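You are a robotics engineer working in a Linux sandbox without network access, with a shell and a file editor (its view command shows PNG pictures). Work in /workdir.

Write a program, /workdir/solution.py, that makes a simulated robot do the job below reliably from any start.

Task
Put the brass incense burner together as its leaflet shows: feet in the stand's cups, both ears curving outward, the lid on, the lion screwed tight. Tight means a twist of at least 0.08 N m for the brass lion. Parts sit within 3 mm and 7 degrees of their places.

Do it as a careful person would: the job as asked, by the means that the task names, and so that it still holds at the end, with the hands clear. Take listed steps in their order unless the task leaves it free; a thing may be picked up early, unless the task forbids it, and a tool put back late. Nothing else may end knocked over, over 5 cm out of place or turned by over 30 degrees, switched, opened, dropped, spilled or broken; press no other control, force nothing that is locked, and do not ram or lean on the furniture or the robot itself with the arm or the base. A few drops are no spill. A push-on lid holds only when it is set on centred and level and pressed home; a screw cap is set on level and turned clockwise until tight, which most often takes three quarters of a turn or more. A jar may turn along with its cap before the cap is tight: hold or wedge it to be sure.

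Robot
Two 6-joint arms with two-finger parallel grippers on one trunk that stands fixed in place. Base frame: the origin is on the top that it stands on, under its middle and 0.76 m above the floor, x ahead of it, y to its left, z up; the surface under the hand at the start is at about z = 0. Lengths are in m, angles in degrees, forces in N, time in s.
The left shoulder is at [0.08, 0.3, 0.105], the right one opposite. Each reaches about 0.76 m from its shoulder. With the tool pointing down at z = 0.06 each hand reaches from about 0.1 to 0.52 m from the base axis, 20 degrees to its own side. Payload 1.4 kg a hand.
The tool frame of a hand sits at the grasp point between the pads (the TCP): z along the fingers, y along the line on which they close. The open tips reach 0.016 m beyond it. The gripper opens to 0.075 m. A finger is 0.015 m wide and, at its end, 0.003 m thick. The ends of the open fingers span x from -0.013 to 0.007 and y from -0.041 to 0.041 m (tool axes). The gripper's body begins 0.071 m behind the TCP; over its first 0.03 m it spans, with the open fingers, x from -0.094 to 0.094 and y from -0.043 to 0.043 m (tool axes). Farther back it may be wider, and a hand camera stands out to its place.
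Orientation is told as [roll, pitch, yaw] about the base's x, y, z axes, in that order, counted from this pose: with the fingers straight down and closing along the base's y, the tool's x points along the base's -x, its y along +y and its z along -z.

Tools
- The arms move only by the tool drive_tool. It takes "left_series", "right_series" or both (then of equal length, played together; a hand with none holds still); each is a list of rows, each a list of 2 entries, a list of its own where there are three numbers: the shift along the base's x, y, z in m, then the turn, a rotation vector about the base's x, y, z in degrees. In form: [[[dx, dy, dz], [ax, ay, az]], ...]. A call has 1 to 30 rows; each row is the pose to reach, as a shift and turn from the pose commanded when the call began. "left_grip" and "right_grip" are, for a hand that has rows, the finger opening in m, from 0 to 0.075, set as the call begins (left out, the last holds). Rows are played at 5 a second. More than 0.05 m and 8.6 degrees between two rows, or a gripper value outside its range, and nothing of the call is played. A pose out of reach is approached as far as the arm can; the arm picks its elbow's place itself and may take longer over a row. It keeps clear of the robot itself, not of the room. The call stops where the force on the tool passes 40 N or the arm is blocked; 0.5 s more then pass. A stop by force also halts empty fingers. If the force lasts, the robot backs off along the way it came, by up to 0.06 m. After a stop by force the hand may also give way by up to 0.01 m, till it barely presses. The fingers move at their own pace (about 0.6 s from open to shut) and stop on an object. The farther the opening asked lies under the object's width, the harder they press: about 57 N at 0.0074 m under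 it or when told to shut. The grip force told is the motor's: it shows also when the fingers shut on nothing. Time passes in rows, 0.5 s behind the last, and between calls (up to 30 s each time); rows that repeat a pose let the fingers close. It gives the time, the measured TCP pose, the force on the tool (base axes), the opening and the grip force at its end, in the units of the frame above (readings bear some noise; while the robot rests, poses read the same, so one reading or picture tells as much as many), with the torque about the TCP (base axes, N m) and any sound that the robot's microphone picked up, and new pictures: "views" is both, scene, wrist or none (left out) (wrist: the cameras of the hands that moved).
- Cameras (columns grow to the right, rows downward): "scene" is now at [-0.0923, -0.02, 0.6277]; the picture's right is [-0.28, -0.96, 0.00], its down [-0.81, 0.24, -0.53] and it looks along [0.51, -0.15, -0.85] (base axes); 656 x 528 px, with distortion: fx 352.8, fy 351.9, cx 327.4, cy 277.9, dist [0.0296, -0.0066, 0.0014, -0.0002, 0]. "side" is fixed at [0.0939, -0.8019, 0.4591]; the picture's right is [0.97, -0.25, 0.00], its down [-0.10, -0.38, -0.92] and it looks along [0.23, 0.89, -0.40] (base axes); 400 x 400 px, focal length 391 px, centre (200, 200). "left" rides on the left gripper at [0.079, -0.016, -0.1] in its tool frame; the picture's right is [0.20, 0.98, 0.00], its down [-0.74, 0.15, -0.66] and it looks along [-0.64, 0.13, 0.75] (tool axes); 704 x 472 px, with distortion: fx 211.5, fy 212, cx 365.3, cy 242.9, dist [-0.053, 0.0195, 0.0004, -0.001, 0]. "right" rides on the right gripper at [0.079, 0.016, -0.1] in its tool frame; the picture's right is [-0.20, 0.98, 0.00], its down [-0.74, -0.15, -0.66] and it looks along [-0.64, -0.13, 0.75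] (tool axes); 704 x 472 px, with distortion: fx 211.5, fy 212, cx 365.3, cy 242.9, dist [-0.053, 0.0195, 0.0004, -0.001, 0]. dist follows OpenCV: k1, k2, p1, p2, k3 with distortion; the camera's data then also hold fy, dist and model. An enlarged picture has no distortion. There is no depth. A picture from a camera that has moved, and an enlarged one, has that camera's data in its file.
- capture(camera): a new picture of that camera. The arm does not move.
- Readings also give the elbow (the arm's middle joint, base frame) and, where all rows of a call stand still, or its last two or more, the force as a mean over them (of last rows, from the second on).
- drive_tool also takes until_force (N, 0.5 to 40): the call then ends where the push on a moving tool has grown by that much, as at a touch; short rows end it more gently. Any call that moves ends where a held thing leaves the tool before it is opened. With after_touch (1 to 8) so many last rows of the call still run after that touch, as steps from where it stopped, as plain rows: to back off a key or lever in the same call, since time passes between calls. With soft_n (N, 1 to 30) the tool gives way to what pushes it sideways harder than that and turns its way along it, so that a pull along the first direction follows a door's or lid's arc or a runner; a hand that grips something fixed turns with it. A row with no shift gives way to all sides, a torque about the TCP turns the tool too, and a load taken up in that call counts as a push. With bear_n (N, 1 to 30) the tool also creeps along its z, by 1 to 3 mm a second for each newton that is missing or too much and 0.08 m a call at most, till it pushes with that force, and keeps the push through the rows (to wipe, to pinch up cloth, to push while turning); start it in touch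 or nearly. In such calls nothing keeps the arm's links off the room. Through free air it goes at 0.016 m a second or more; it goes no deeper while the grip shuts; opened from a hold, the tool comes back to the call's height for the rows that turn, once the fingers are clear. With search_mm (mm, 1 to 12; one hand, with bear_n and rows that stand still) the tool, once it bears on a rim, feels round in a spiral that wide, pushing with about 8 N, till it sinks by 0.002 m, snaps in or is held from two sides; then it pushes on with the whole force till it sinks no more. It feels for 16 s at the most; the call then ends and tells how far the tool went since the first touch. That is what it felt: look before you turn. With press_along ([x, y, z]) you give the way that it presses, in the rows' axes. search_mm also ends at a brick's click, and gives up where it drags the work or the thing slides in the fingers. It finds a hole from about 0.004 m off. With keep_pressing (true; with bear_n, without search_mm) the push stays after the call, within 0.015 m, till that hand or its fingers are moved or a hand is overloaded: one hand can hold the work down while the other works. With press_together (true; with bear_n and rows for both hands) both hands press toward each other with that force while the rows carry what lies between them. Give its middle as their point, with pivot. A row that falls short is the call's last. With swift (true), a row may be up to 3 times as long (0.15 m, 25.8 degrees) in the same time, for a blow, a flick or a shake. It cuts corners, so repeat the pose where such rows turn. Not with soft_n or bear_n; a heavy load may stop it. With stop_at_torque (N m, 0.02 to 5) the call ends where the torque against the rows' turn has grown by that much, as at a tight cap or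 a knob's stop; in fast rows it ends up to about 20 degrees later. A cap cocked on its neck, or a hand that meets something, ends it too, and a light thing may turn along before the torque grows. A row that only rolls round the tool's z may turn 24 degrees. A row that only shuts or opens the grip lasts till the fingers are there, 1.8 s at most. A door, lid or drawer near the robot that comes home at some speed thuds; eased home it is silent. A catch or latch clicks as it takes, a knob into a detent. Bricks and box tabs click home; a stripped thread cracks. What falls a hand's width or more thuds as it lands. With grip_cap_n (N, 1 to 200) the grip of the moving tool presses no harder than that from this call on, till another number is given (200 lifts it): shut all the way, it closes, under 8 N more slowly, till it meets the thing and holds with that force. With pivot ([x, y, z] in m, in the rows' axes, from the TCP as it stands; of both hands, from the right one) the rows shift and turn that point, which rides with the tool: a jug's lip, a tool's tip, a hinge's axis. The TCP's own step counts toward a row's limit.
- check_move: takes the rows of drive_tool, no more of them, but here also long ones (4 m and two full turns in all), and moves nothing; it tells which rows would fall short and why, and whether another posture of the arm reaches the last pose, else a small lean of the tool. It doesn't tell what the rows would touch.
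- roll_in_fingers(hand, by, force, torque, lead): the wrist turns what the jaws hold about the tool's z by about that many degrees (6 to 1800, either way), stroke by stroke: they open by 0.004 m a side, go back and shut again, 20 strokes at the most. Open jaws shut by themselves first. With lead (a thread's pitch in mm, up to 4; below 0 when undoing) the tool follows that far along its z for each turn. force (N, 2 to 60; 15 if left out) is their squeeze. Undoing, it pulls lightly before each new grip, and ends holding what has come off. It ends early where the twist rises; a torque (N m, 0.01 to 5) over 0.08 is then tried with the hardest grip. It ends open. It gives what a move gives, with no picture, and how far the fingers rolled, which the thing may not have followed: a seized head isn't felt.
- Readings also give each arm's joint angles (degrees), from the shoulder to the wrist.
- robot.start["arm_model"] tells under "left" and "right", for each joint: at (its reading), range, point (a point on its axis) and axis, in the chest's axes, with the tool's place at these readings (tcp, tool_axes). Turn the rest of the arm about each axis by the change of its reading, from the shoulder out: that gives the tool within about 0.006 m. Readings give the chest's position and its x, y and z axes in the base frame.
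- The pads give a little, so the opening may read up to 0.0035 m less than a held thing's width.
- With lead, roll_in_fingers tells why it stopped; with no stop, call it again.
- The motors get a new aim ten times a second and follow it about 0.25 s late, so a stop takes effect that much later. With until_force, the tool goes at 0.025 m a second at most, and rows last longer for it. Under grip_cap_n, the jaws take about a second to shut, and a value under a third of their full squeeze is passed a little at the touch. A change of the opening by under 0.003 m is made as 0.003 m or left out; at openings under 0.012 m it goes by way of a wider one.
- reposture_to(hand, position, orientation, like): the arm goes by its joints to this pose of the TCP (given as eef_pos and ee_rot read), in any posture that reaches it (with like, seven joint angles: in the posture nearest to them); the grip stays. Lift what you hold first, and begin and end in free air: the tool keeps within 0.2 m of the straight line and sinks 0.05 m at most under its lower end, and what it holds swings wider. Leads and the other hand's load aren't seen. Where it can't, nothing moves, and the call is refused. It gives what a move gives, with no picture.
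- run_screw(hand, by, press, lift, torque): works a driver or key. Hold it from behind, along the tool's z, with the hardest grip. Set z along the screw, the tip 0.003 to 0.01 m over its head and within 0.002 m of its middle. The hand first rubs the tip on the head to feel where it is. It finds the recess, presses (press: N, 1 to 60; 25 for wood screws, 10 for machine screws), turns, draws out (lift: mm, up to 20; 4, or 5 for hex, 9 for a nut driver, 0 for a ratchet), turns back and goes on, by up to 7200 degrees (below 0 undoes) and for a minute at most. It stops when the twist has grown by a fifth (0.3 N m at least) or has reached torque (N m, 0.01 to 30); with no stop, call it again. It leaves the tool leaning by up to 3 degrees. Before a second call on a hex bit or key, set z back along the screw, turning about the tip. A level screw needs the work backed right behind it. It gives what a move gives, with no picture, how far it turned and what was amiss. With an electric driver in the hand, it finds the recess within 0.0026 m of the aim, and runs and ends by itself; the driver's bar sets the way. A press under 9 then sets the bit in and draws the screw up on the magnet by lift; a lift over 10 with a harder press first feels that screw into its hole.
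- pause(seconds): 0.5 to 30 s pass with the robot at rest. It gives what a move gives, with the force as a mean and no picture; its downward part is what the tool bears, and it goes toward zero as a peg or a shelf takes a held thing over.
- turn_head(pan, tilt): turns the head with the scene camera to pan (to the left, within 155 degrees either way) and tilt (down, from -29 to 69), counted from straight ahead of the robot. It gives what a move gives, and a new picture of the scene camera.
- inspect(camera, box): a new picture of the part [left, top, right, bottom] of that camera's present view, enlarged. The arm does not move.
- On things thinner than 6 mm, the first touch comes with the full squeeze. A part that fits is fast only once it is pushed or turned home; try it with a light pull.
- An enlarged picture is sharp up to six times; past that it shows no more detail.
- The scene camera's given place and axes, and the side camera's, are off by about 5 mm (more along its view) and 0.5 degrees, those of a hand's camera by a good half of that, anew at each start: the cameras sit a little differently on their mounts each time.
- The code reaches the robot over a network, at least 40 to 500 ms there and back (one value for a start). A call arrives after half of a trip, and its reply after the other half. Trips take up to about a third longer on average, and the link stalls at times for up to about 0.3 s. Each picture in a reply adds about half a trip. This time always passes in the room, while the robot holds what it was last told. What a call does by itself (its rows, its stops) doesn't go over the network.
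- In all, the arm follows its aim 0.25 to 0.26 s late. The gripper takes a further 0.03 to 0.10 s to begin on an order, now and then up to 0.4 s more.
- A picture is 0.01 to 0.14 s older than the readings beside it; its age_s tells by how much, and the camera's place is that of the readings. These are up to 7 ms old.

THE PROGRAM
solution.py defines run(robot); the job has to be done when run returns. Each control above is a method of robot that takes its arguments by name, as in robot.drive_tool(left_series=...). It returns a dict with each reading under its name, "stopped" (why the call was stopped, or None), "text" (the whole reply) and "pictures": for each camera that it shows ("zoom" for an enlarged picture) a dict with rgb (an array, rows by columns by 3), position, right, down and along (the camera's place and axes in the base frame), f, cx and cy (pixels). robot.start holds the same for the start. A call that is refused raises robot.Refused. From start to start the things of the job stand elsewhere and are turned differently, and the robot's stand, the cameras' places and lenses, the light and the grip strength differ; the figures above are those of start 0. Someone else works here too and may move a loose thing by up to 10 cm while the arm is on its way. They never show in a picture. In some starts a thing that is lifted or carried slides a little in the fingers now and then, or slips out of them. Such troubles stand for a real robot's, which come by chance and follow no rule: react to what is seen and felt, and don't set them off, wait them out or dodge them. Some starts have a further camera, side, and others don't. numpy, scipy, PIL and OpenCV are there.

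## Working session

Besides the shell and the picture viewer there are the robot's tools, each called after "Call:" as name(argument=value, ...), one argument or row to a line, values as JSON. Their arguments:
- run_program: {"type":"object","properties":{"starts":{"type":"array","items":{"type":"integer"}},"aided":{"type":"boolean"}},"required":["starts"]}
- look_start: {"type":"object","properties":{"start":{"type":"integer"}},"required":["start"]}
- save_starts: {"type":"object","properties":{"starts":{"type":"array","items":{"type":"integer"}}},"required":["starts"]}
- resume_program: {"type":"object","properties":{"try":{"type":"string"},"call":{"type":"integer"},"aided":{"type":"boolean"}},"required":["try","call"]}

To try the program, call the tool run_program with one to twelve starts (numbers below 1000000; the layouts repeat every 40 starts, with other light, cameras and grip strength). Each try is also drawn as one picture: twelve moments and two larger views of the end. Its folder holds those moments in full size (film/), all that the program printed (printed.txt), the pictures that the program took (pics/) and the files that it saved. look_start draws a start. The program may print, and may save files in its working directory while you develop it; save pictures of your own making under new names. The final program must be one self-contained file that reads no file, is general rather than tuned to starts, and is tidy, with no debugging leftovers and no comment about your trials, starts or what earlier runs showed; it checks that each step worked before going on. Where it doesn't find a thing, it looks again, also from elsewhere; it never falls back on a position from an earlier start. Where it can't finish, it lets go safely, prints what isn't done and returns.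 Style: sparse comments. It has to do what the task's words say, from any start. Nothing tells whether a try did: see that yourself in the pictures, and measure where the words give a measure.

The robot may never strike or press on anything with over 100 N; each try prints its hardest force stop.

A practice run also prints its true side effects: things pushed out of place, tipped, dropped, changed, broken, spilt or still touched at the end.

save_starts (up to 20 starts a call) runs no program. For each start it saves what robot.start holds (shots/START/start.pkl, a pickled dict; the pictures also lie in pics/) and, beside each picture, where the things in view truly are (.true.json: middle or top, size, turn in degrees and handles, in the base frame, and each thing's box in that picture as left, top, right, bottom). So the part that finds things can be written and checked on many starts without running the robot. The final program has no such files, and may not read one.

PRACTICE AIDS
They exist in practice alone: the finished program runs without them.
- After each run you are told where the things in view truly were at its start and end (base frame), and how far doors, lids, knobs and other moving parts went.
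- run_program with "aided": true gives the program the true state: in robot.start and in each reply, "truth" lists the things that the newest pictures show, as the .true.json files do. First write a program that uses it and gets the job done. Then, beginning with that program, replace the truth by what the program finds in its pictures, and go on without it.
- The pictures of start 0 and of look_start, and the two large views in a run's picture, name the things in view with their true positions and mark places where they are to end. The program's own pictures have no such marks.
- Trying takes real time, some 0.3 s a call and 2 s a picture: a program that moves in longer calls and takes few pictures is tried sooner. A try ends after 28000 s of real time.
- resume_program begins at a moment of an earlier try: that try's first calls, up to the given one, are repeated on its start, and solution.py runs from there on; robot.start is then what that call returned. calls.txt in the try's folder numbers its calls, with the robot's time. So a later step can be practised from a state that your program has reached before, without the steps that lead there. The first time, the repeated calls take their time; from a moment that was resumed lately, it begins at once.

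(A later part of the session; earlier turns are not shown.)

```bash
cd /workdir/dev; cat src/30_vision.py; cat mkd.sh; ls; ls src
```

```text
# ---------------------------------------------------------------- fitting meshes to pictures

class Body:
    """A rigid thing: its pose, where it is expected before a fit, and the covariance of that."""

    def __init__(self, T, shape=None, spread=None):
        self.shape = shape
        self.expect(T, spread)

    def expect(self, T, spread):
        self.T, self.expected, self.doubt = T, T, spread


class Rider:
    """A shape that goes wherever a body goes."""

    def __init__(self, body, shape):
        self.body, self.shape = body, shape

    @property
    def T(self):
        return self.body.T


def doubt(xy, z, tilt, yaw):
    return np.diag([xy * MM, xy * MM, z * MM, tilt * DEG, tilt * DEG, yaw * DEG]) ** 2


def camera_pose(picture):
    axes = np.array([picture["right"], picture["down"], picture["along"]]).T
    return pose(picture["position"], Rotation.from_matrix(axes).as_matrix())


def brassiness(rgb):
    red, green, blue = np.moveaxis(rgb, -1, 0)
    return (np.minimum(red, 1.5 * green) - blue) / (red + blue + 12)


def likeness(rgb, tone):
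    """How well colours suit a material, from 0 to 1."""
    warmth = brassiness(rgb)
    if tone == "dark":
        return np.clip((190 - rgb.max(-1)) / 90, 0, 1) * np.clip((0.3 - warmth) / 0.15, 0, 1)
    return np.clip((warmth - 0.2) / (0.3 if tone == "brass" else 0.1), 0, 1)


class View:
    """An undistorted picture from a camera that rides on a body."""

    def __init__(self, picture, body, mount=None):
        self.body, self.mount = body, np.eye(4) if mount is None else mount
        self.f = np.array([picture["f"], picture.get("fy", picture["f"])])
        self.centre = np.array([picture["cx"], picture["cy"]]) - 0.5
        self.lens = picture.get("dist")
        self.matrix = np.array([[self.f[0], 0, self.centre[0]], [0, self.f[1], self.centre[1]], [0, 0, 1]])
        self.rgb = np.asarray(picture["rgb"])
        if self.lens is not None:
            self.rgb = cv2.undistort(self.rgb, self.matrix, np.array(self.lens, float))
        self.size = np.array(self.rgb.shape[1::-1])
        self.blurred = {}

    @property
    def T(self):
        return self.body.T @ self.mount

    def project(self, points):
        p = apply(inv(self.T), points)
        return p[..., :2] / np.maximum(p[..., 2:], 1e-3) * self.f + self.centre

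    def inside(self, pixels, margin=0):
        return ((pixels > margin) & (pixels < self.size - 1 - margin)).all(-1)

    def smooth(self, scale):
        if scale not in self.blurred:
            self.blurred[scale] = cv2.GaussianBlur(self.rgb.astype(np.float32), (0, 0), 0.6 * scale)
        return self.blurred[scale]

    def hidden(self, points, bodies):
        """Which of these points lie behind one of the bodies."""
        eye = self.T[:3, 3]
        covered = np.zeros(len(points), bool)
        for body in bodies:
            back, shape = inv(body.T), body.shape
            local_eye = apply(back, eye)
            rays = apply(back, points) - local_eye
            near = np.flatnonzero(~covered & (np.linalg.norm(
                np.cross(unit(rays), shape.middle - local_eye), axis=1) < shape.radius))
            if not len(near):
                continue
            reach = ((shape.quads[:, 0] - local_eye) * shape.normals).sum(1)
            front = reach < 0
            quads, rays = shape.quads[front] - local_eye, rays[near]
            walls = unit(np.cross(quads, np.roll(quads, -1, 1)) * 1e6).astype(np.float32)
            probe = rays.astype(np.float32)
            i, j = np.nonzero((probe @ walls[:, 0].T <= 0) & (probe @ walls[:, 2].T <= 0))
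            hit = ((probe[i] * walls[j, 1]).sum(1) <= 0) & ((probe[i] * walls[j, 3]).sum(1) <= 0)
            i, j = i[hit], j[hit]
            share = reach[front][j] / np.minimum((rays[i] * shape.normals[front][j]).sum(1), -1e-12)
            covered[near[i[(1 - share) * np.linalg.norm(rays[i], axis=1) > 0.5 * MM]]] = True
        return covered

    def contour(self, body, blockers, count=260):
        """Visible outline and crease points of a body: places, picture normals and outline flags."""
        shape, eye = body.shape, apply(inv(body.T), self.T[:3, 3])
        ray = unit(shape.edges.mean(1) - eye)
        facing = (shape.sides * ray[:, None]).sum(2) < 0
        outline = facing[:, 0] != facing[:, 1]
        index = np.flatnonzero(outline | (shape.sharp & facing[:, 0]))
        normal = np.cross(shape.edges[index, 1] - shape.edges[index, 0], ray[index])
        length = np.cumsum(np.linalg.norm(normal, axis=1))
        step = np.interp((np.arange(2 * count) + 0.5) * length[-1] / (2 * count),
                         np.r_[0, length], np.arange(len(index) + 1))
        index, normal, share = index[step.astype(int)], unit(normal[step.astype(int)]), step[:, None] % 1
        outward = unit(shape.sides[index].sum(1))
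        normal *= np.where((normal * outward).sum(1) < 0, -1, 1)[:, None]
        local = shape.edges[index, 0] * (1 - share) + shape.edges[index, 1] * share
        points = apply(body.T, local)
        keep = np.flatnonzero(self.inside(self.project(points), 4))
        lifted = local + 0.15 * MM * np.where(outline[index, None], normal, outward)
        keep = keep[~self.hidden(apply(body.T, lifted[keep]), blockers)]
        across = unit((normal[keep] @ body.T[:3, :3].T @ self.T[:3, :3])[:, :2])
        return points[keep], across, outline[index[keep]]

    def edges_near(self, pixels, across, outline, span, tone):
        """The four likeliest edges on each point's normal: offsets in pixels and strengths."""
        scale = max(1, int(round(span / 9)))
        reach = int(np.ceil(span / scale)) + 4
        steps = np.arange(-reach, reach + 1) * scale
        line = pixels[:, None] + steps[:, None] * across[:, None]
        along = across[:, None, ::-1] * [1, -1] * 1.5 * scale
        colour = sum(cv2.remap(self.smooth(scale), (line + k * along).astype(np.float32), None,
                               cv2.INTER_LINEAR, borderMode=cv2.BORDER_REPLICATE) for k in (-1, 0, 1)) / 3
        slope = np.linalg.norm(np.gradient(colour, axis=1), axis=2)
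        suits = likeness(colour, tone)

        def at(values, k):
            return values[:, 3 + k:values.shape[1] - 3 + k]

        before, here, after = at(slope, -1), at(slope, 0), at(slope, 1)
        ridge = np.maximum(here - np.minimum(at(slope, -3), at(slope, 3)) - 0.7, 0)
        strength = ridge / (ridge + 0.04 * (at(colour.max(2), 0) + 40))
        inner, outer = at(suits, -2), at(suits, 2)
        strength *= np.where(outline[:, None], 0.45 * inner + 0.55 * np.maximum(inner - outer, 0),
                             0.45 * np.minimum(inner, outer))
        strength *= (here > before) & (here >= after)
        place = steps[3:-3] + scale * np.clip(
            0.5 * (after - before) / np.maximum(2 * here - before - after, 1e-6), -0.5, 0.5)
        best = np.argsort(-strength, 1)[:, :4]
        return np.take_along_axis(place, best, 1), np.take_along_axis(strength, best, 1)


class Match:
    """The edges found near one body's contour in one view."""

    def __init__(self, view, body, blockers, span):
        self.view, self.body = view, body
        self.points, across, outline = view.contour(body, blockers)
        self.valid = len(self.points) >= 12
        if not self.valid:
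            return
        T = view.T
        p = apply(inv(T), self.points)
        self.pull = (np.c_[across, -(across * p[:, :2] / p[:, 2:]).sum(1)] * view.f[0] / p[:, 2:]) @ T[:3, :3].T
        per_mm, pixels = np.median(view.f[0] / p[:, 2]) * MM, view.project(self.points)
        self.span, self.grain = max(span * per_mm, 2.5), max(0.7, 0.2 * per_mm)
        self.places, self.strengths = view.edges_near(pixels, across, outline, self.span, body.shape.tone)

    def jacobian(self, free):
        J = np.zeros((len(self.points), 6 * len(free)))
        for body, sign in ((self.body, 1), (self.view.body, -1)):
            if body in free:
                k = 6 * free.index(body)
                J[:, k:k + 6] += sign * np.c_[self.pull, np.cross(self.points - body.T[:3, 3], self.pull)]
        return J

    def targets(self, moved, width):
        """Where each point is drawn to and how firmly."""
        width = max(width * self.span, self.grain)
        like = self.strengths * np.exp(-0.5 * ((self.places - moved[:, None]) / width) ** 2)
        total = like.sum(1) + 1e-9
        return (like * self.places).sum(1) / total, total / (total + 0.25) * 0.25 / width ** 2

    def support(self):
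        """How much of the contour lies on an edge, from 0 to 1."""
        near = np.exp(-0.5 * (self.places / (1.5 * self.grain)) ** 2)
        return (np.minimum(self.strengths / 0.2, 1) * near).max(1).sum() / (len(near) + 8)


def fit(views, bodies, free, blockers=(), spans=(5, 2.5, 1.2, 1.2), links=()):
    """Moves the free bodies till the meshes lie on the pictures' edges. Returns each body's support per view.

    A link (body, carrier, relative pose, doubt) keeps a body near its place on another."""
    blockers = [*bodies, *(b for b in blockers if b not in bodies)]
    for span in spans:
        matches = [m for m in (Match(v, b, blockers, span) for v in views for b in bodies) if m.valid]
        jacobians = [m.jacobian(free) for m in matches]
        firm = block_diag(*(np.linalg.inv(body.doubt) for body in free))
        wanted = firm @ np.concatenate([offset(body.expected, body.T) for body in free])
        for body, carrier, relative, slack in links:
            rows = np.zeros((6, 6 * len(free)))
            i, j = 6 * free.index(body), 6 * free.index(carrier)
            rows[:, i:i + 6], rows[:, j:j + 6] = np.eye(6), -lever(body.T[:3, 3] - carrier.T[:3, 3])
            weighted = rows.T @ np.linalg.inv(slack)
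            firm, wanted = firm + weighted @ rows, wanted + weighted @ offset(carrier.T @ relative, body.T)
        step = np.zeros(6 * len(free))
        for width in np.geomspace(0.6, 0.15, 14):
            A, b = firm.copy(), wanted.copy()
            for match, J in zip(matches, jacobians):
                goal, weight = match.targets(J @ step, width)
                A += (J.T * weight) @ J
                b += J.T @ (weight * goal)
            step = np.linalg.solve(A, b)
        for k, body in enumerate(free):
            body.T = nudge(body.T, step[6 * k:6 * k + 6])
    left = np.linalg.inv(firm + 0.3 * (A - firm))
    for k, body in enumerate(free):
        body.doubt_left = left[6 * k:6 * k + 6, 6 * k:6 * k + 6]
    return {(v, b): m.support() for v in views for b in bodies for m in [Match(v, b, blockers, 1)] if m.valid}


def aim(view, bodies, blockers, degrees):
    """Swings a camera so that the bodies' outlines fall on the edges of the brass in its picture."""
    found = [view.contour(body, [*bodies, *blockers], 100) for body in bodies]
    points, across, outline = map(np.concatenate, zip(*found))
    if outline.sum() < 20:
        return
    T, across = view.T, across[outline]
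    local = apply(inv(T), points[outline])
    gap = max(2, int(view.f[0] * 0.5 * DEG))
    brass = likeness(view.smooth(gap), "brass")
    grid = np.arange(-degrees, degrees + 0.1, 0.5) * DEG
    swings = np.array(list(itertools.product(grid, grid, grid[::4])))
    p = local @ Rotation.from_rotvec(swings).as_matrix()
    pixels = p[..., :2] / p[..., 2:] * view.f + view.centre
    inner, outer = (cv2.remap(brass, (pixels + k * gap * across).astype(np.float32), None, cv2.INTER_LINEAR,
                              borderMode=cv2.BORDER_REPLICATE) for k in (-1, 1))
    best = swings[np.argmax((inner - 0.8 * outer).mean(1) - 0.05 * (swings ** 2).sum(1) / grid[0] ** 2)]
    view.body.T = T @ pose(axes=rot(best)) @ inv(view.mount)
#!/bin/bash
cd /workdir/dev; cat src/[0-8]*.py exp/dbg.py exp/full.py > ../solution.py
for a in "$@"; do echo "$a" >> ../solution.py; done
python3 -c "import ast;ast.parse(open('/workdir/solution.py').read())" && echo built
P.pkl
a.py
b.py
ba.py
c.py
cells.py
chk.py
ck.py
cks
cp.py
ds.py
ds_006_start18.pkl
ds_006_start2.pkl
ds_006_start23.pkl
e1.py
e2.py
e3.py
e4.py
e5.py
e6.py
e7.py
e8.py
ed.py
em.py
exp
fg.py
final_a.py
final_b.py
final_c.py
hs.pkl
ims.pkl
jl.py
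kin.py
lib.py
m0.png
m1.png
m2.png
m3.png
m4.png
mk.sh
mkd.sh
mke.sh
mont.py
o1.txt
o2.txt
p1.py
pm.py
src
src_bak1
src_bak2
src_bak3
src_bak4
src_bak5
src_bak6
src_bak7
src_v1
summ.py
t1.py
t10.py
t11.py
t12.py
t2.py
t20.py
t21.py
t22.py
t23.py
t24.py
t25.py
t26.py
t27.py
t3.py
t30.py
t31.py
t32.py
t33.py
t34.py
t35.py
t36.py
t37.py
t4.py
t40.py
t41.py
t42.py
t43.py
t44.py
t45.py
t5.py
t50.py
t51.py
t52.py
t53.py
t54.py
t55.py
t6.py
t60.py
t61.py
t62.py
t63.py
t64.py
t7.py
t70.py
t71.py
t72.py
t73.py
t74.py
t8.py
t80.py
t81.py
t82.py
t83.py
t84.py
t85.py
t86.py
t87.py
t88.py
t89.py
t9.py
t90.py
t91.py
t92.py
t93.py
t94.py
t95.py
t_kin.py
unused.py
util.py
v1.png
v2.png
00_math.py
10_kin.py
20_mesh.py
25_parts.py
30_vision.py
35_pictures.py
37_search.py
40_arm.py
45_hand.py
50_table.py
55_paths.py
60_plan.py
65_steps.py
70_handle.py
80_screw.py
89_job.py
```

```bash
cd /workdir/dev; cat src/25_parts.py | sed -n 1,103p; cat src/45_hand.py
```

```text
# ---------------------------------------------------------------- the parts

FEET = np.array([[38 * np.cos(a), 38 * np.sin(a), 0] for a in np.radians([30, 150, 270])])
SOCKET_OUT, SOCKET_TOP, TENON = 57, 78.3, 17
NECK_TOP, KNOB_TOP, STUD_TOP = 104.2, 42.8, 50


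def stand_shape():
    spool = [(0, 0), (63.7, 0), (63.7, 7.2), (56, 9.5), (47, 14), (49.8, 16.6), (61, 21.4), (60.6, 25.8),
             (59.6, 26.4), (0, 26.4)]
    cup = [(0, 26), (12, 26.39), (12, 34.4), (8.2, 34.4), (8.2, 26.5), (0, 26.5)]
    return Shape([lathe(spool)] + [lathe(cup, at, sides=24) for at in FEET])


def bowl_shape():
    belly = [(0, 30), (14, 30), (28.4, 33.9), (39.3, 41.2), (45.4, 49.8), (47.2, 58), (47.3, 68.5), (42.1, 77.1),
             (35.5, 83.3), (29, 88.3), (29, NECK_TOP), (26, NECK_TOP), (26, 60), (0, 60)]
    leg = [(0, 0), (4.2, 0), (6.4, 1.7), (7.4, 9), (6, 17.7), (6.8, 22.4), (9.9, 34), (4.2, 45.3), (0, 45.3)]
    socket = [(51.8, 7.3, 9.3), (SOCKET_TOP, 7.3, 9.3), (SOCKET_TOP, 5.4, 7.4), (75.5, 4.3, 6.3), (58, 4.3, 6.3)]
    return Shape([lathe(belly)] + [lathe(leg, at, sides=16) for at in FEET]
                 + [capped([oblong(x, 0, *ring) for ring in socket]) for x in (SOCKET_OUT, -SOCKET_OUT)])


def lid_shape():
    dome = [(0, 0), (23.4, 0), (25, 6.8), (33.8, 6.8), (34, 8.3), (30.7, 15.6), (26.2, 20.6), (21.3, 25),
            (15.7, 27.4), (10.8, 29), (10.8, KNOB_TOP), (0, KNOB_TOP)]
    stud = [(0, 42.3), (2.8, KNOB_TOP), (2.8, 49), (2.1, STUD_TOP), (0, STUD_TOP)]
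    return Shape([lathe(dome), lathe(stud, sides=16)])


def ear_shape():
    """Origin at the shoulder, tenon down, curving toward x."""
    tenon = [(-TENON, 2.6, 4.7), (2.2 - TENON, 4, 6), (0, 4, 6), (0, 5.5, 9)]
    blade = [(5.5, 17, -5.5, 17, 9), (7.7, 33, -3.5, 33.3, 11), (13.8, 46, 2.6, 48.1, 13),
             (23.6, 55.4, 12.6, 60.5, 15), (33.6, 57.9, 22.6, 65.9, 13)]
    rings = [oblong(0, 0, *ring) for ring in tenon]
    rings += [[[xi, -w, zi], [xi, w, zi], [xo, w, zo], [xo, -w, zo]] for xi, zi, xo, zo, w in blade]
    return Shape([capped(rings)], crease=8)


def lion_shape():
    """Origin under the base, facing -y."""
    stacks = [lathe([(0, 5), (3.1, 5), (3.1, 0), (12, 0), (12, 11), (0, 11)], sides=32),
              egg([0, 2.5, 20.8], [9.3, 14, 10.3], 9, 24), egg([0, -7.5, 35.7], [11, 10.4, 9.9], 0, 24),
              egg([0, -16.8, 32.1], [6.1, 3.5, 4.4], 0, 16),
              rod([0, 12.6, 25.9], [0, 16.2, 29.6], 3.2, 4.3), rod([0, 16.2, 29.6], [0, 12, 39], 4.3, 1.9)]
    stacks += [rod([x, -9.1, 10.5], [x, -9.1, 25.1], 2.9) for x in (-6, 6)]
    stacks += [egg([10.4 * np.sin(a), -2.7, 35.1 + 10.4 * np.cos(a)], 1.9, 0, 10)
               for a in np.arange(-4, 5) * 31.7 * DEG]
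    return Shape(stacks, crease=50)


def block_shape():
    return Shape([box(0, 0, 0, 12, 70, 35)] + [box(x, 0, 11.9, 28, 16.5, 16.5) for x in (-35, 35)],
                 tone="wood", spacing=2.5)


def leaflet_shape():
    """Origin in the middle of its front edge. The room behind it counts as part of it."""
    return Shape([capped([oblong(0, 225, 0, 210, 225), oblong(0, 293, 265, 210, 157)])], spacing=8)


def easel_shape():
    """A leaflet with its foot and struts alone."""
    return Shape([capped([oblong(0, 95, 0, 214, 99), oblong(0, 148, 267, 214, 6)])], spacing=8)


SHAPES = {"stand": stand_shape(), "bowl": bowl_shape(), "lid": lid_shape(), "ear": ear_shape(),
          "lion": lion_shape(), "block": block_shape(), "leaflet": leaflet_shape(), "easel": easel_shape()}

# Which of its own directions points down when a part rests on the table, the usual ways first.
UPRIGHT = (0, 0, -1)
RESTS = {"stand": [UPRIGHT], "bowl": [UPRIGHT], "block": [UPRIGHT], "lid": [UPRIGHT, (0.81, 0, 0.59)],
         "ear": [(-0.03, 1, -0.09), (-0.03, -1, -0.09), (0.93, 0, -0.38), (-0.92, 0, 0.38)],
         "lion": [UPRIGHT, (-0.95, 0.3, 0.11), (0.95, 0.3, 0.11), (1, -0.1, 0.1), (-1, -0.1, 0.1), (0, -0.97, -0.25)]}


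def resting(kind, down, xy=(0, 0), yaw=0):
    """The pose of a part that rests on the table with its middle over xy."""
    shape, down = SHAPES[kind], unit(down)
    axes = rot(EZ * yaw) @ rot(unit(np.cross(down, -EZ)) * np.arccos(-down[2]))
    return pose([*(xy - (axes @ shape.middle)[:2]), -(shape.hull @ axes[2]).min()], axes)


# Sections of a finger: z, the x of its sloping edge, and the y of its inner and outer face.
FINGER = np.array([(-60, -79, 2.7, 24.4), (-52.5, -63.3, 2.3, 23.3), (-39.5, -50, 1.7, 18.6), (-23.5, -36, 0.9, 11.5),
                   (-7.5, -22, 0, 5.7), (14.2, -2.2, -1, 2.3)])


def finger_section(z):
    return [np.interp(z, FINGER[:, 0], column) for column in FINGER.T[1:]]


def fingers_shape(gap):
    """Both fingers in the hand's frame, gap millimetres apart."""
    rings = np.array([[[6.3, gap / 2 + inner, z], [6.3, gap / 2 + outer, z], [far, gap / 2 + outer, z],
                       [far, gap / 2 + inner, z]] for z, far, inner, outer in FINGER])
    return Shape([capped(rings), capped(rings[:, ::-1] * [1, -1, 1])], crease=50, tone="dark", spacing=4)


PALM = Shape([box(-43, 0, -87, -61, 50, 50), rod([-44, 0, -200], [-44, 0, -87], 32)], tone="dark")


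# ---------------------------------------------------------------- where a hand truly is

PAD, FINGERTIP = np.array([[1, 0, 8], [2, 0, 13]]) * MM


def gripper_balls():
    """Balls that fill the shut gripper of the right arm: centre, radius, and the side to which they open."""
    balls, z = [], 14.5
    while z > -60:
        far, inner, outer = finger_section(z)
        r = (outer - inner) / 2
        step = max(1.4 * r, 3)
        balls += [(x, side * (inner + r), z, r, side) for side in (-1, 1)
                  for x in np.linspace(far + r, 6.3 - r, int((6.3 - far - 2 * r) / step) + 2)]
        z -= step
    balls += [(x, y, -74, 19, 0) for x in (-81, -56, -31, -6) for y in (-48, -24, 0, 24, 48)]
    balls += [(-44, 0, z, 37, 0) for z in (-105, -135, -166)] + [(-80, 0, -127, 27, 0)]
    balls += [(10, 3, -108, 13, 0), (35, 7, -108, 13, 0), (58, 11, -108, 13, 0), (83, 16, -106, 24, 0)]
    return np.array(balls) * [MM, MM, MM, MM, 1]


# Balls along the links, each as a blend of the skeleton's points.
LINK_BALLS = np.maximum(1 - np.abs(np.arange(6) - np.c_[[0.8, 1, *np.linspace(2, 3, 6), 3.5, 4, 5]]), 0)


def pivoted(hand, angle):
    """The hand turned about the line between its pads."""
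    return hand @ pose(PAD, rot(EY * angle)) @ pose(-PAD)


def heading_pose(position, heading, tilt):
    return pose(position, rot(EZ * heading) @ rot(-EY * tilt) @ TOOL_DOWN)


class Arm(Drive):
    """An arm with a running estimate of how its hand lies off the motors' readings."""

    def __init__(self, robot, side):
        super().__init__(robot, side)
        self.outward = np.sign(self.chain.base[1])
        self.balls = gripper_balls() * [1, -self.outward, 1, 1, -self.outward]
        self.radii = np.r_[self.balls[:, 3], np.full(len(LINK_BALLS) - 3, 0.05), 0.048, 0.045, 0.046]
        self.held, self.hold, self.grip, self.misses, self.setbacks = None, None, None, 0, 0
        self.rest = self.tucked(self.outward * 50 * DEG, 0.2, 0.25, 35)
        self.forget()
        picture = robot.start["pictures"][side]
        start = Drive.pose_in(robot.start, side)
        self.hand = Body(start)
        self.camera = View(picture, self.hand, inv(start) @ camera_pose(picture))

    def forget(self):
        self.errors = np.zeros(self.effects(self.q).shape[1])
        self.unknown = np.eye(len(self.errors))
        self.last_seen, self.calibrated = self.q, False

    def slack(self, q):
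        """How far each joint lies off its reading for each unknown: drift, zeros, gear ratios and bending."""
        tool, points, axes = self.chain.frames(q)
        wrist = apply(tool, self.chain.wrist)
        places = np.array([(points[1] + points[2]) / 2, (points[2] + points[3]) / 2, (points[3] + wrist) / 2, wrist,
                           wrist + 0.07 * tool[:3, 2], apply(tool, self.weight_at)])
        levers = (np.cross(EZ, places - points[:, None]) * axes[:, None]).sum(2)
        torques = np.triu(levers, -1) @ [13, 10, 4.5, 4, 7.5, self.weight]
        sizes = [np.radians([0.1, 0.12, 0.12, 0.25, 0.45, 0.45]), np.full(6, 1.8 * DEG),
                 (q - np.radians([0, 0, 100, 50, 90, 0])) * 0.012, torques * np.radians([0, 0.3, 0.3, 1.2, 2.5, 2.5])]
        return np.hstack([np.diag(size) for size in sizes])

    def mounts(self, tool):
        """How the unknown seats of the arm's base and of its camera move the hand."""
        return np.hstack([lever(tool[:3, 3] - self.chain.base) @ np.sqrt(doubt(7, 3, 1.2, 0.7)),
                          block_diag(tool[:3, :3] * 0.5 * MM, tool[:3, :3] * 0.4 * DEG)])

    def effects(self, q):
        return np.hstack([self.chain.jacobian(q) @ self.slack(q), self.mounts(self.chain.fk(q))])

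    def fading(self, q):
        fade = np.ones(len(self.errors))
        fade[:6] = np.exp(-np.abs(q - self.last_seen).sum() / (50 * DEG))
        return fade

    def true(self, q):
        return nudge(self.chain.fk(q), self.effects(q) @ (self.fading(q) * self.errors))

    def joints_for(self, T):
        """The readings at which the hand truly has this pose; NaN where there are none."""
        q = self.chain.ik(T)
        for _ in range(3):
            if np.isnan(q).any():
                break
            q = self.chain.ik(self.chain.fk(q) @ inv(self.true(q)) @ T)
        return q

    def rough_joints(self, poses):
        """Like joints_for, for a stack of poses and to about a degree."""
        steps = (self.mounts(np.eye(4)) * self.errors[24:]).reshape(6, 2, 6).sum(2).T
        base, camera = (inv(nudge(np.eye(4), step)) for step in steps)
        q = self.chain.ik(base @ poses @ camera)
        samples = q[np.isfinite(self.strain(q))]
        samples = samples[::len(samples) // 16 + 1]
        return q - np.mean([self.slack(sample)[:, 6:] @ self.errors[6:24] for sample in (*samples, self.q)], 0)

    def expect(self):
        """Sets the hand's body to where the readings put it."""
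        fade, X = self.fading(self.q), self.effects(self.q)
        self.errors, self.last_seen = self.errors * fade, self.q
        self.unknown = self.unknown * np.outer(fade, fade) + np.diag(1 - fade ** 2)
        self.hand.expect(self.true(self.q), X @ self.unknown @ X.T + doubt(0.3, 0.3, 0.1, 0.1))
        if self.held:
            self.held.T = self.hand.T @ self.hold

    def learn(self):
        """Takes in where the last fit has found the hand."""
        gain = self.unknown @ self.effects(self.q).T @ np.linalg.inv(self.hand.doubt)
        self.errors = self.errors + gain @ offset(self.hand.T, self.hand.expected)
        self.unknown = self.unknown - gain @ (self.hand.doubt - self.hand.doubt_left) @ gain.T

    def screens(self):
        """The bodies of the arm that may hide things."""
        points = self.chain.skeleton(self.q) / MM
        stalk = apply(self.hand.T, np.array([[0, 0, -108], [100, -20 * self.outward, -105]]) * MM) / MM
        links = Shape([rod(a, b, 42, sides=8) for a, b in zip(points, points[1:])] + [rod(*stalk, 6, 22, 8)])
        return [Rider(self.hand, fingers_shape(self.gap / MM + 1.5)), Rider(self.hand, PALM), Body(np.eye(4), links)]

    def gripper(self, hand, gap):
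        return apply(hand, self.balls[:, :3] + self.balls[:, 4:] * EY * np.asarray(gap)[..., None, None] / 2)

    def bulk(self, q, hand, gap):
        """The centres of the balls that stand for gripper and links, for one posture or a stack of them."""
        points = self.chain.skeleton(q)
        points += (apply(hand, self.chain.wrist[None]) - points[..., 4:5, :]) * np.c_[[0, 0.5, 0.5, 1, 1, 1]]
        return np.concatenate([self.gripper(hand, gap), LINK_BALLS @ points], -2)

    def volume(self, path, gap):
        """The balls of the arm and its load at each posture of a path: centres and radii."""
        hands = np.array([self.true(q) for q in path])
        load = apply(hands @ self.hold, self.held.shape.sparse) if self.held else np.zeros((len(path), 0, 3))
        return np.hstack([self.bulk(np.array(path), hands, gap), load]), np.r_[self.radii, np.zeros(load.shape[1])]

    def strain(self, q):
        """How awkward postures are; infinite for those that are out of bounds."""
        room = self.chain.room(q) / DEG
        q = np.nan_to_num(q) / DEG
        allowed = (room > 3) & (q[..., 0] < 88) & (q[..., 0] > -60) & (q[..., 1] > -36) & (q[..., 2] > 22)
        return np.where(allowed, (5 / np.maximum(room, 3)) ** 2 + ((q[..., 4] - 90) / 75) ** 4 + (q[..., 5] / 115) ** 4
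                        + np.maximum(45 - q[..., 2], 0) / 25 + np.maximum(-15 - q[..., 1], 0) / 20, np.inf)

    def eased(self, T):
        """Joints for a pose, or for the nearest one tipped outward that the wrist allows."""
        across = unit(np.cross(T[:3, 3] - self.chain.base, EZ))
        for tip in range(0, 70, 3):
            q = self.joints_for(nudge(T, np.r_[0, 0, 0, across * tip * DEG]))
            if np.isfinite(self.strain(q)):
                return q
        return np.full(6, np.nan)

    def leaning(self, q):
        """The turn that would set the load upright."""
        up = (self.true(q) @ self.hold)[:3, 2]
        return unit(np.cross(up, EZ)) * np.arccos(min(up[2], 1))

    def levelled(self, path):
        """A path bent so that the load stays as upright as the joints allow."""
        bent = []
        for q in path[:-1]:
            hand, turn = self.true(q), self.leaning(q)
            options = (self.joints_for(nudge(hand, np.r_[0, 0, 0, share * turn])) for share in np.arange(1, 0, -0.1))
            bent.append(next((option for option in options if self.chain.room(option) > DEG), q))
        bent.append(path[-1])
        return bent if np.abs(np.diff([self.q, *bent], axis=0)).max() < 20 * DEG else path

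    def tucked(self, heading, radius=0.25, height=0.28, tilt=45):
        place = self.chain.base[:2] + radius * np.array([np.cos(heading), np.sin(heading)])
        return self.chain.ik(heading_pose([*place, height], heading, tilt * DEG))

    @property
    def parking(self):
        """Out of the scene camera's way, but low over the table as long as there is a load."""
        return self.tucked(-self.outward * 20 * DEG, 0.2, 0.16, 20) if self.held else self.rest

    def bearing(self, point):
        return np.arctan2(point[1] - self.chain.base[1], point[0] - self.chain.base[0])
```

```bash
cd /workdir/dev; cmp final_c.py ../solution.py && echo same; cat exp/dbg.py; cat exp/full.py; cat ck.py; cat ed.py; cat mk.sh
```

```text
same


# ---- development only
import pickle, time, os
from PIL import Image
np.set_printoptions(precision=1,suppress=True,linewidth=200)
U=np.r_[[MM]*3,[DEG]*3]; LOGF=open('log.txt','w'); COUNT=[0]; CELL=[None]
def log(*a):
    t=max(x.reply['t'] for x in CELL[0].arms) if CELL[0] else 0
    print('%4.0f'%t,*a,file=LOGF,flush=True)
def overlay(view,bodies,blockers):
    im=view.rgb.copy()
    for b in bodies:
        P,a,o=view.contour(b,list(bodies)+[x for x in blockers if x not in bodies],250)
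        for (u,v),oo in zip(view.project(P).round().astype(int),o): im[v,u:u+2]=(0,255,255) if oo else (255,0,255)
    return im
_fit=fit; LAST={}
def fit(views,bodies,free,blockers=(),*a,**k):
    r=_fit(views,bodies,free,blockers,*a,**k); LAST.update(views=views,bodies=bodies,blockers=blockers,r=r,ims=None)
    if LAST.get('on'): LAST['ims']=[overlay(v,bodies,blockers) for v in views]; LAST['n']=LAST.get('n',0)+1
    return r
_look=Table.look
def look(self,arm,subjects,*a,**k):
    CELL[0]=self; LAST.update(on=True,n=0); COUNT[0]+=1; S0=(subjects or [arm.held])[0]; T0=S0.T; h0=arm.hold; ok='FAIL'; t0=time.process_time()
    try:
        r=_look(self,arm,subjects,*a,**k); ok='ok'; return r
    finally:
        LAST['on']=False; vs=LAST['views']
        log(' look',COUNT[0],arm.side[0],ok,'x%d'%LAST['n'],' '.join('%s:%s'%(b.kind,'/'.join('%.2f'%LAST['r'].get((v,b),-1) for v in vs)) for b in LAST['bodies']),'hand',offset(arm.hand.T,arm.hand.expected)/U,'subj',(offset(S0.T,T0)/U)[[0,1,2,5]],*(['hold',offset(arm.hold,h0)/U] if arm.held else []),'%.1fs'%(time.process_time()-t0))
        ims=LAST['ims']; ims[0]=ims[0][::-1,::-1]; M=np.zeros((max(i.shape[0] for i in ims),sum(i.shape[1] for i in ims),3),np.uint8); x=0
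        for i in ims: M[:i.shape[0],x:x+i.shape[1]]=i; x+=i.shape[1]
        Image.fromarray(M).save('L%03d.jpg'%COUNT[0],quality=88)
Table.look=look
_over=Table.overview
def overview(self):
    CELL[0]=self; t0=time.process_time(); _over(self)
    log('overview %.1fs'%(time.process_time()-t0),*['%s%s %s d%s'%(p.kind,'' if p.sure else '?',p.middle/MM,np.round(-p.T[2,:3]*10)) for p in self.placed()])
Table.overview=overview

def true_of(reply,name): return [t for t in reply.get('truth',[]) if name in t['name']]
class Counted:
    def __init__(s,robot,n=0,start=None): s.r,s.n,s.start,s.Refused,s.last=robot,n,start or robot.start,robot.Refused,None
    def __getattr__(s,k):
        f=getattr(s.r,k)
        def call(**kw):
            s.n+=1; s.last=r=f(**kw)
            for line in str(r.get('text','')).splitlines():
                if line.strip() and k not in ('inspect','capture') and not line.startswith(('left_','right_','t:','chest ','head pan','left joints allow','right joints allow','stopped in','truth','{','[',' ')): log('   NOTE',k,line[:130])
            if r.get('stopped'): log('   STOPPED',r['stopped'])
            return r
        return call
ARMKEYS=('errors','unknown','last_seen','sag','band','aim','q','gap','hold','calibrated','misses','weight','weight_at','opening')
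def save(c,tag):
    idx=lambda p: None if p is None else c.parts.index(p)
    d=dict(start={k:({n:{**p,'rgb':np.zeros_like(p['rgb'])[:,:,:]} for n,p in v.items()} if k=='pictures' and 0 else v) for k,v in c.robot.start.items()},n=c.robot.n,head=c.head.T,leaflet=c.leaflet and c.leaflet.T,easels=[e.T for e in c.easels],chart=c.chart.__dict__,
      parts=[(p.T,idx(p.carrier),p.seat,p.sure) for p in c.parts],more=[(p.home,p.support,p.detours) for p in c.parts],stray=[(p.astray,p.last_place) for p in c.parts],grips=[a.grip and tuple(a.grip) for a in c.arms],shunned=[c.shunned[p] for p in c.pieces],tight=c.tight,
      arms=[({k:getattr(a,k) for k in ARMKEYS},a.camera.mount,idx(a.held),{k:v for k,v in a.reply.items() if k!='pictures'}) for a in c.arms])
    d['chart']={k:(v.astype(np.float32) if k=='places' else v) for k,v in d['chart'].items() if k!='maps'}
    pickle.dump(d,open('ck_%s.pkl'%tag,'wb')); log('checkpoint',tag,'call',c.robot.n)
def restore(C,robot,path):
    d=pickle.load(open(path,'rb')); rs=Drive.resync; Drive.resync=lambda s:None
    c=C(Counted(robot,d['n'],d['start'])); Drive.resync=rs; CELL[0]=c
    c.head.T=d['head']; c.leaflet=None if d['leaflet'] is None else Body(d['leaflet'],SHAPES['leaflet']); c.easels=[Body(T,SHAPES['easel']) for T in d.get('easels',[])]; c.chart=Chart.__new__(Chart); c.chart.__dict__.update(d['chart'])
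    for p,(T,i,seat,sure) in zip(c.parts,d['parts']):
        p.T,p.carrier,p.sure=T,None if i is None else c.parts[i],sure
        p.seat=seat if seat is None else next((s for s in SEATS[p.kind] if np.abs(s-seat).sum()<1e-9),seat)
    if 'more' in d:
        for p,m in zip(c.parts,d['more']): p.home,p.support,p.detours=m
        for a,g in zip(c.arms,d['grips']): a.grip=g and Grip(*g)
        for p,v in zip(c.pieces,d['shunned']):
            if v.shape==c.shunned[p].shape: c.shunned[p]=v
        for p,m in zip(c.parts,d.get('stray',[])): p.astray,p.last_place=m
        c.tight=d['tight']
    for a,(st,m,h,reply) in zip(c.arms,d['arms']):
        a.__dict__.update(st); a.camera.mount=m; a.held=None if h is None else c.parts[h]; a.reply=reply
    return c
JLOG=open('joints.pkl','wb'); _play=Drive.play
def play(self,aims,*a,**k):
    q0=self.q
    try: _play(self,aims,*a,**k)
    finally:
        r=self.reply; pickle.dump(dict(side=self.side,t=r['t'],q0=q0,aims=aims[-6:],q=self.q,F=np.r_[r[self.side+'_ft_force'],r[self.side+'_torque']],held=getattr(self,'held',None) and self.held.kind,hold=getattr(self,'hold',None),J=self.chain.jacobian(self.q),T=self.chain.fk(self.q),sag=self.sag.copy(),band=self.band.copy()),JLOG); JLOG.flush()
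Drive.play=play
def truth(c,names=('lion','lid','bowl','stand')):
    r=c.robot.capture(camera='scene'); T=r.get('truth') or []
    T=T['things'] if isinstance(T,dict) else T
    log('   truth',*['%s %s %s'%(n,np.array(t['centre'])*1000,(t['yaw'],t['tilt'])) for n in names for t in T if t['name'].endswith(n)])


import traceback
def tl(H): return '%.0f'%(np.sign(-H[2,0]+1e-9)*np.arccos(np.clip(-H[2,2],-1,1))/DEG)
def describe(m,P):
    s='%.1f %s w%.0f z%.0f t%s>%s'%(m.cost,m.arm.side[0],m.grip.width/MM,apply(m.grip.hand,PAD)[2]/MM,tl(P@m.grip.hand),tl(m.target@m.grip.hand))
    return s+(' PASS@%s'%(m.target[:3,3]*100).round().astype(int) if m.taken else '' if m.seat is not None else ' DOWN %s'%(m.target[:2,3]*100).round())
_tinit=Trouble.__init__
def tinit(self,*a):
    _tinit(self,*a); log('TROUBLE',*a,'@','<'.join(f.name for f in traceback.extract_stack()[-2:-7:-1]))
Trouble.__init__=tinit
def wrapm(C,name,pre=None,post=None):
    f=getattr(C,name)
    def g(self,*a,**k):
        if pre: pre(self,*a,**k)
        t0=time.process_time(); r=f(self,*a,**k)
        if post: post(self,r,time.process_time()-t0,*a,**k)
        return r
    setattr(C,name,g)
NCK=[0]
_glance=Table.glance
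def glance(self,arm):
    global fit
    f0=fit; S=[]
    def f(views,bodies,*a,**k):
        r=f0(views,bodies,*a,**k); S.append('%s%s%.2f'%(next(n for n in SHAPES if SHAPES[n] is bodies[0].shape)[:3],'W' if views[0].body is arm.hand else 'S',max(r.values(),default=-1))); return r
    fit=f; t0=time.process_time()
    try: _glance(self,arm)
    finally: fit=f0; log('  glance',arm.side[0],*S,'%.1fs'%(time.process_time()-t0))
Table.glance=glance
def ckpt(self,*a,**k):
    NCK[0]+=1; save(self,'%02d'%NCK[0])
wrapm(Job,'advance',ckpt); wrapm(Job,'screw',ckpt)
wrapm(Job,'choose',None,lambda c,r,t,steps: log('MOVE',r[0].kind,describe(r[1],r[0].T) if r[1] else 'none - -','%.0fs'%t))
for nm in ('stand_up','shove','find_load','calibrate','hand_over','put_down','seat','withdraw','let_go','lose','draw_out','enter','leave'):
    wrapm(Job,nm,lambda c,*a,nm=nm,**k: log(nm,*[x.side for x in a if isinstance(x,Arm)],*['%s t%.0f %.0f..%.0f'%(x.arm.side,x.tilt/DEG,x.low/DEG,x.high/DEG) for x in a if isinstance(x,Sweep)]))
wrapm(Job,'search',lambda c,w: w and log('search',*[p.kind for p in w]))
wrapm(Job,'grasp',None,lambda c,r,t,arm,part,grip,*a: log('  grasp',part.kind,'gap %.1f of %.1f'%(arm.gap/MM,grip.width/MM)))
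wrapm(Job,'lower',None,lambda c,r,t,arm,carrier,seat,drift: log('  lower',r,offset(arm.held.T,carrier.T@seat)/U))
wrapm(Job,'align',None,lambda c,r,t,arm,carrier,seat,h: log('  align',offset(arm.held.T,shifted(carrier.T@seat,h*EZ))/U))
wrapm(Part,'sit',None,lambda p,r,t: (p.kind!='lion' or not r) and log('  sit',p.kind,r,offset(inv(p.carrier.T)@p.T,min(SEATS[p.kind],key=lambda s:np.abs(s-inv(p.carrier.T)@p.T).sum()))/U))
wrapm(Job,'stroke',None,lambda c,r,t,sw,angle,sq,push: log('  stroke %.0f push %d'%(angle/DEG,push)))
wrapm(Job,'watch_lion',None,lambda c,r,t,arm: log('  lion head %.0f yaw %.1f vents %.1f gap %.2f sup %.2f'%(c.heading/DEG,yaw_of(c.lion.T)/DEG,wrap(r,VENT_ANGLE)/DEG,c.lion.seat[2,3]/MM-KNOB_TOP,c.lion.support),'true',tyaw(c,'lion'),tyaw(c,'lid'),'%.1fs'%t))
def tyaw(c,n):
    T=c.robot.last.get('truth') or []
    T=T['things'] if isinstance(T,dict) else T
    return next((t['yaw'] for t in T if t['name'].endswith(n)),None)
wrapm(Arm,'set_grip',None,lambda a,r,t,g,**k: g==0 and log('   shut',a.side,'%.1f'%(a.gap/MM),a.reply[a.side+'_grasp_force']))
wrapm(Job,'travel',None,lambda c,r,t,a,*x,**k: a.held and log('   carried gap %.1f'%(a.gap/MM)))
_run=run
def run(robot):
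    global Job
    resume=globals().get('RESUME')
    if resume:
        J=Job; c=restore(J,robot,resume); NCK[0]=50; return again(c)
    R=Counted(robot)
    try: _run(R)
    except BaseException:
        log('CRASH',traceback.format_exc()); raise
    finally: log('END calls',R.n,'cpu %.0f'%time.process_time(),CELL[0] and CELL[0].undone())
def again(job):
    mishaps=(Trouble, job.robot.Refused)
    once=[1] if not globals().get('SURVEY') else []; sv=job.survey
    def survey():
        if once: once.pop()
        else: sv()
    job.survey=survey
    for attempt in range(globals().get('ATTEMPTS',20)):
        try:
            if attempt: job.withdraw()
            job.work(); break
        except mishaps as trouble: print("Trying again:", trouble)
    log('END calls',job.robot.n,job.undone())
_withdraw=Job.withdraw
def withdraw(self):
    import sys
    e=PRINTED and PRINTED[-1]
    if e and not isinstance(e,Trouble): log('CRASH caught',''.join(traceback.format_exception(e)))
    PRINTED.clear(); _withdraw(self)
Job.withdraw=withdraw
PRINTED=[]; _print=print
def print(*a,**k):
    PRINTED.extend(x for x in a if isinstance(x,Exception)); _print(*a,**k)
from lib import *
import os
os.chdir('/tmp')
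for f in sorted(glob.glob('/workdir/dev/src/[4-8]*.py'))+['/workdir/dev/exp/dbg.py']: exec(compile(open(f).read(),f,'exec'))
def log(*a): print(*a)
class Dummy: Refused=Exception; start=None
def ck(run,tag,C=None): return restore(C or Hands,Dummy(),glob.glob(f'/workdir/runs/{run}*/ck_{tag}.pkl')[0])
def sub(f,a,b,n=1):
    s=open('/workdir/dev/src/'+f).read(); assert s.count(a)>=1,(f,a)
    if n==1: assert s.count(a)==1,(f,a,s.count(a))
    open('/workdir/dev/src/'+f,'w').write(s.replace(a,b))
#!/bin/bash
cd /workdir/dev; cat "$@" > ../solution.py
```

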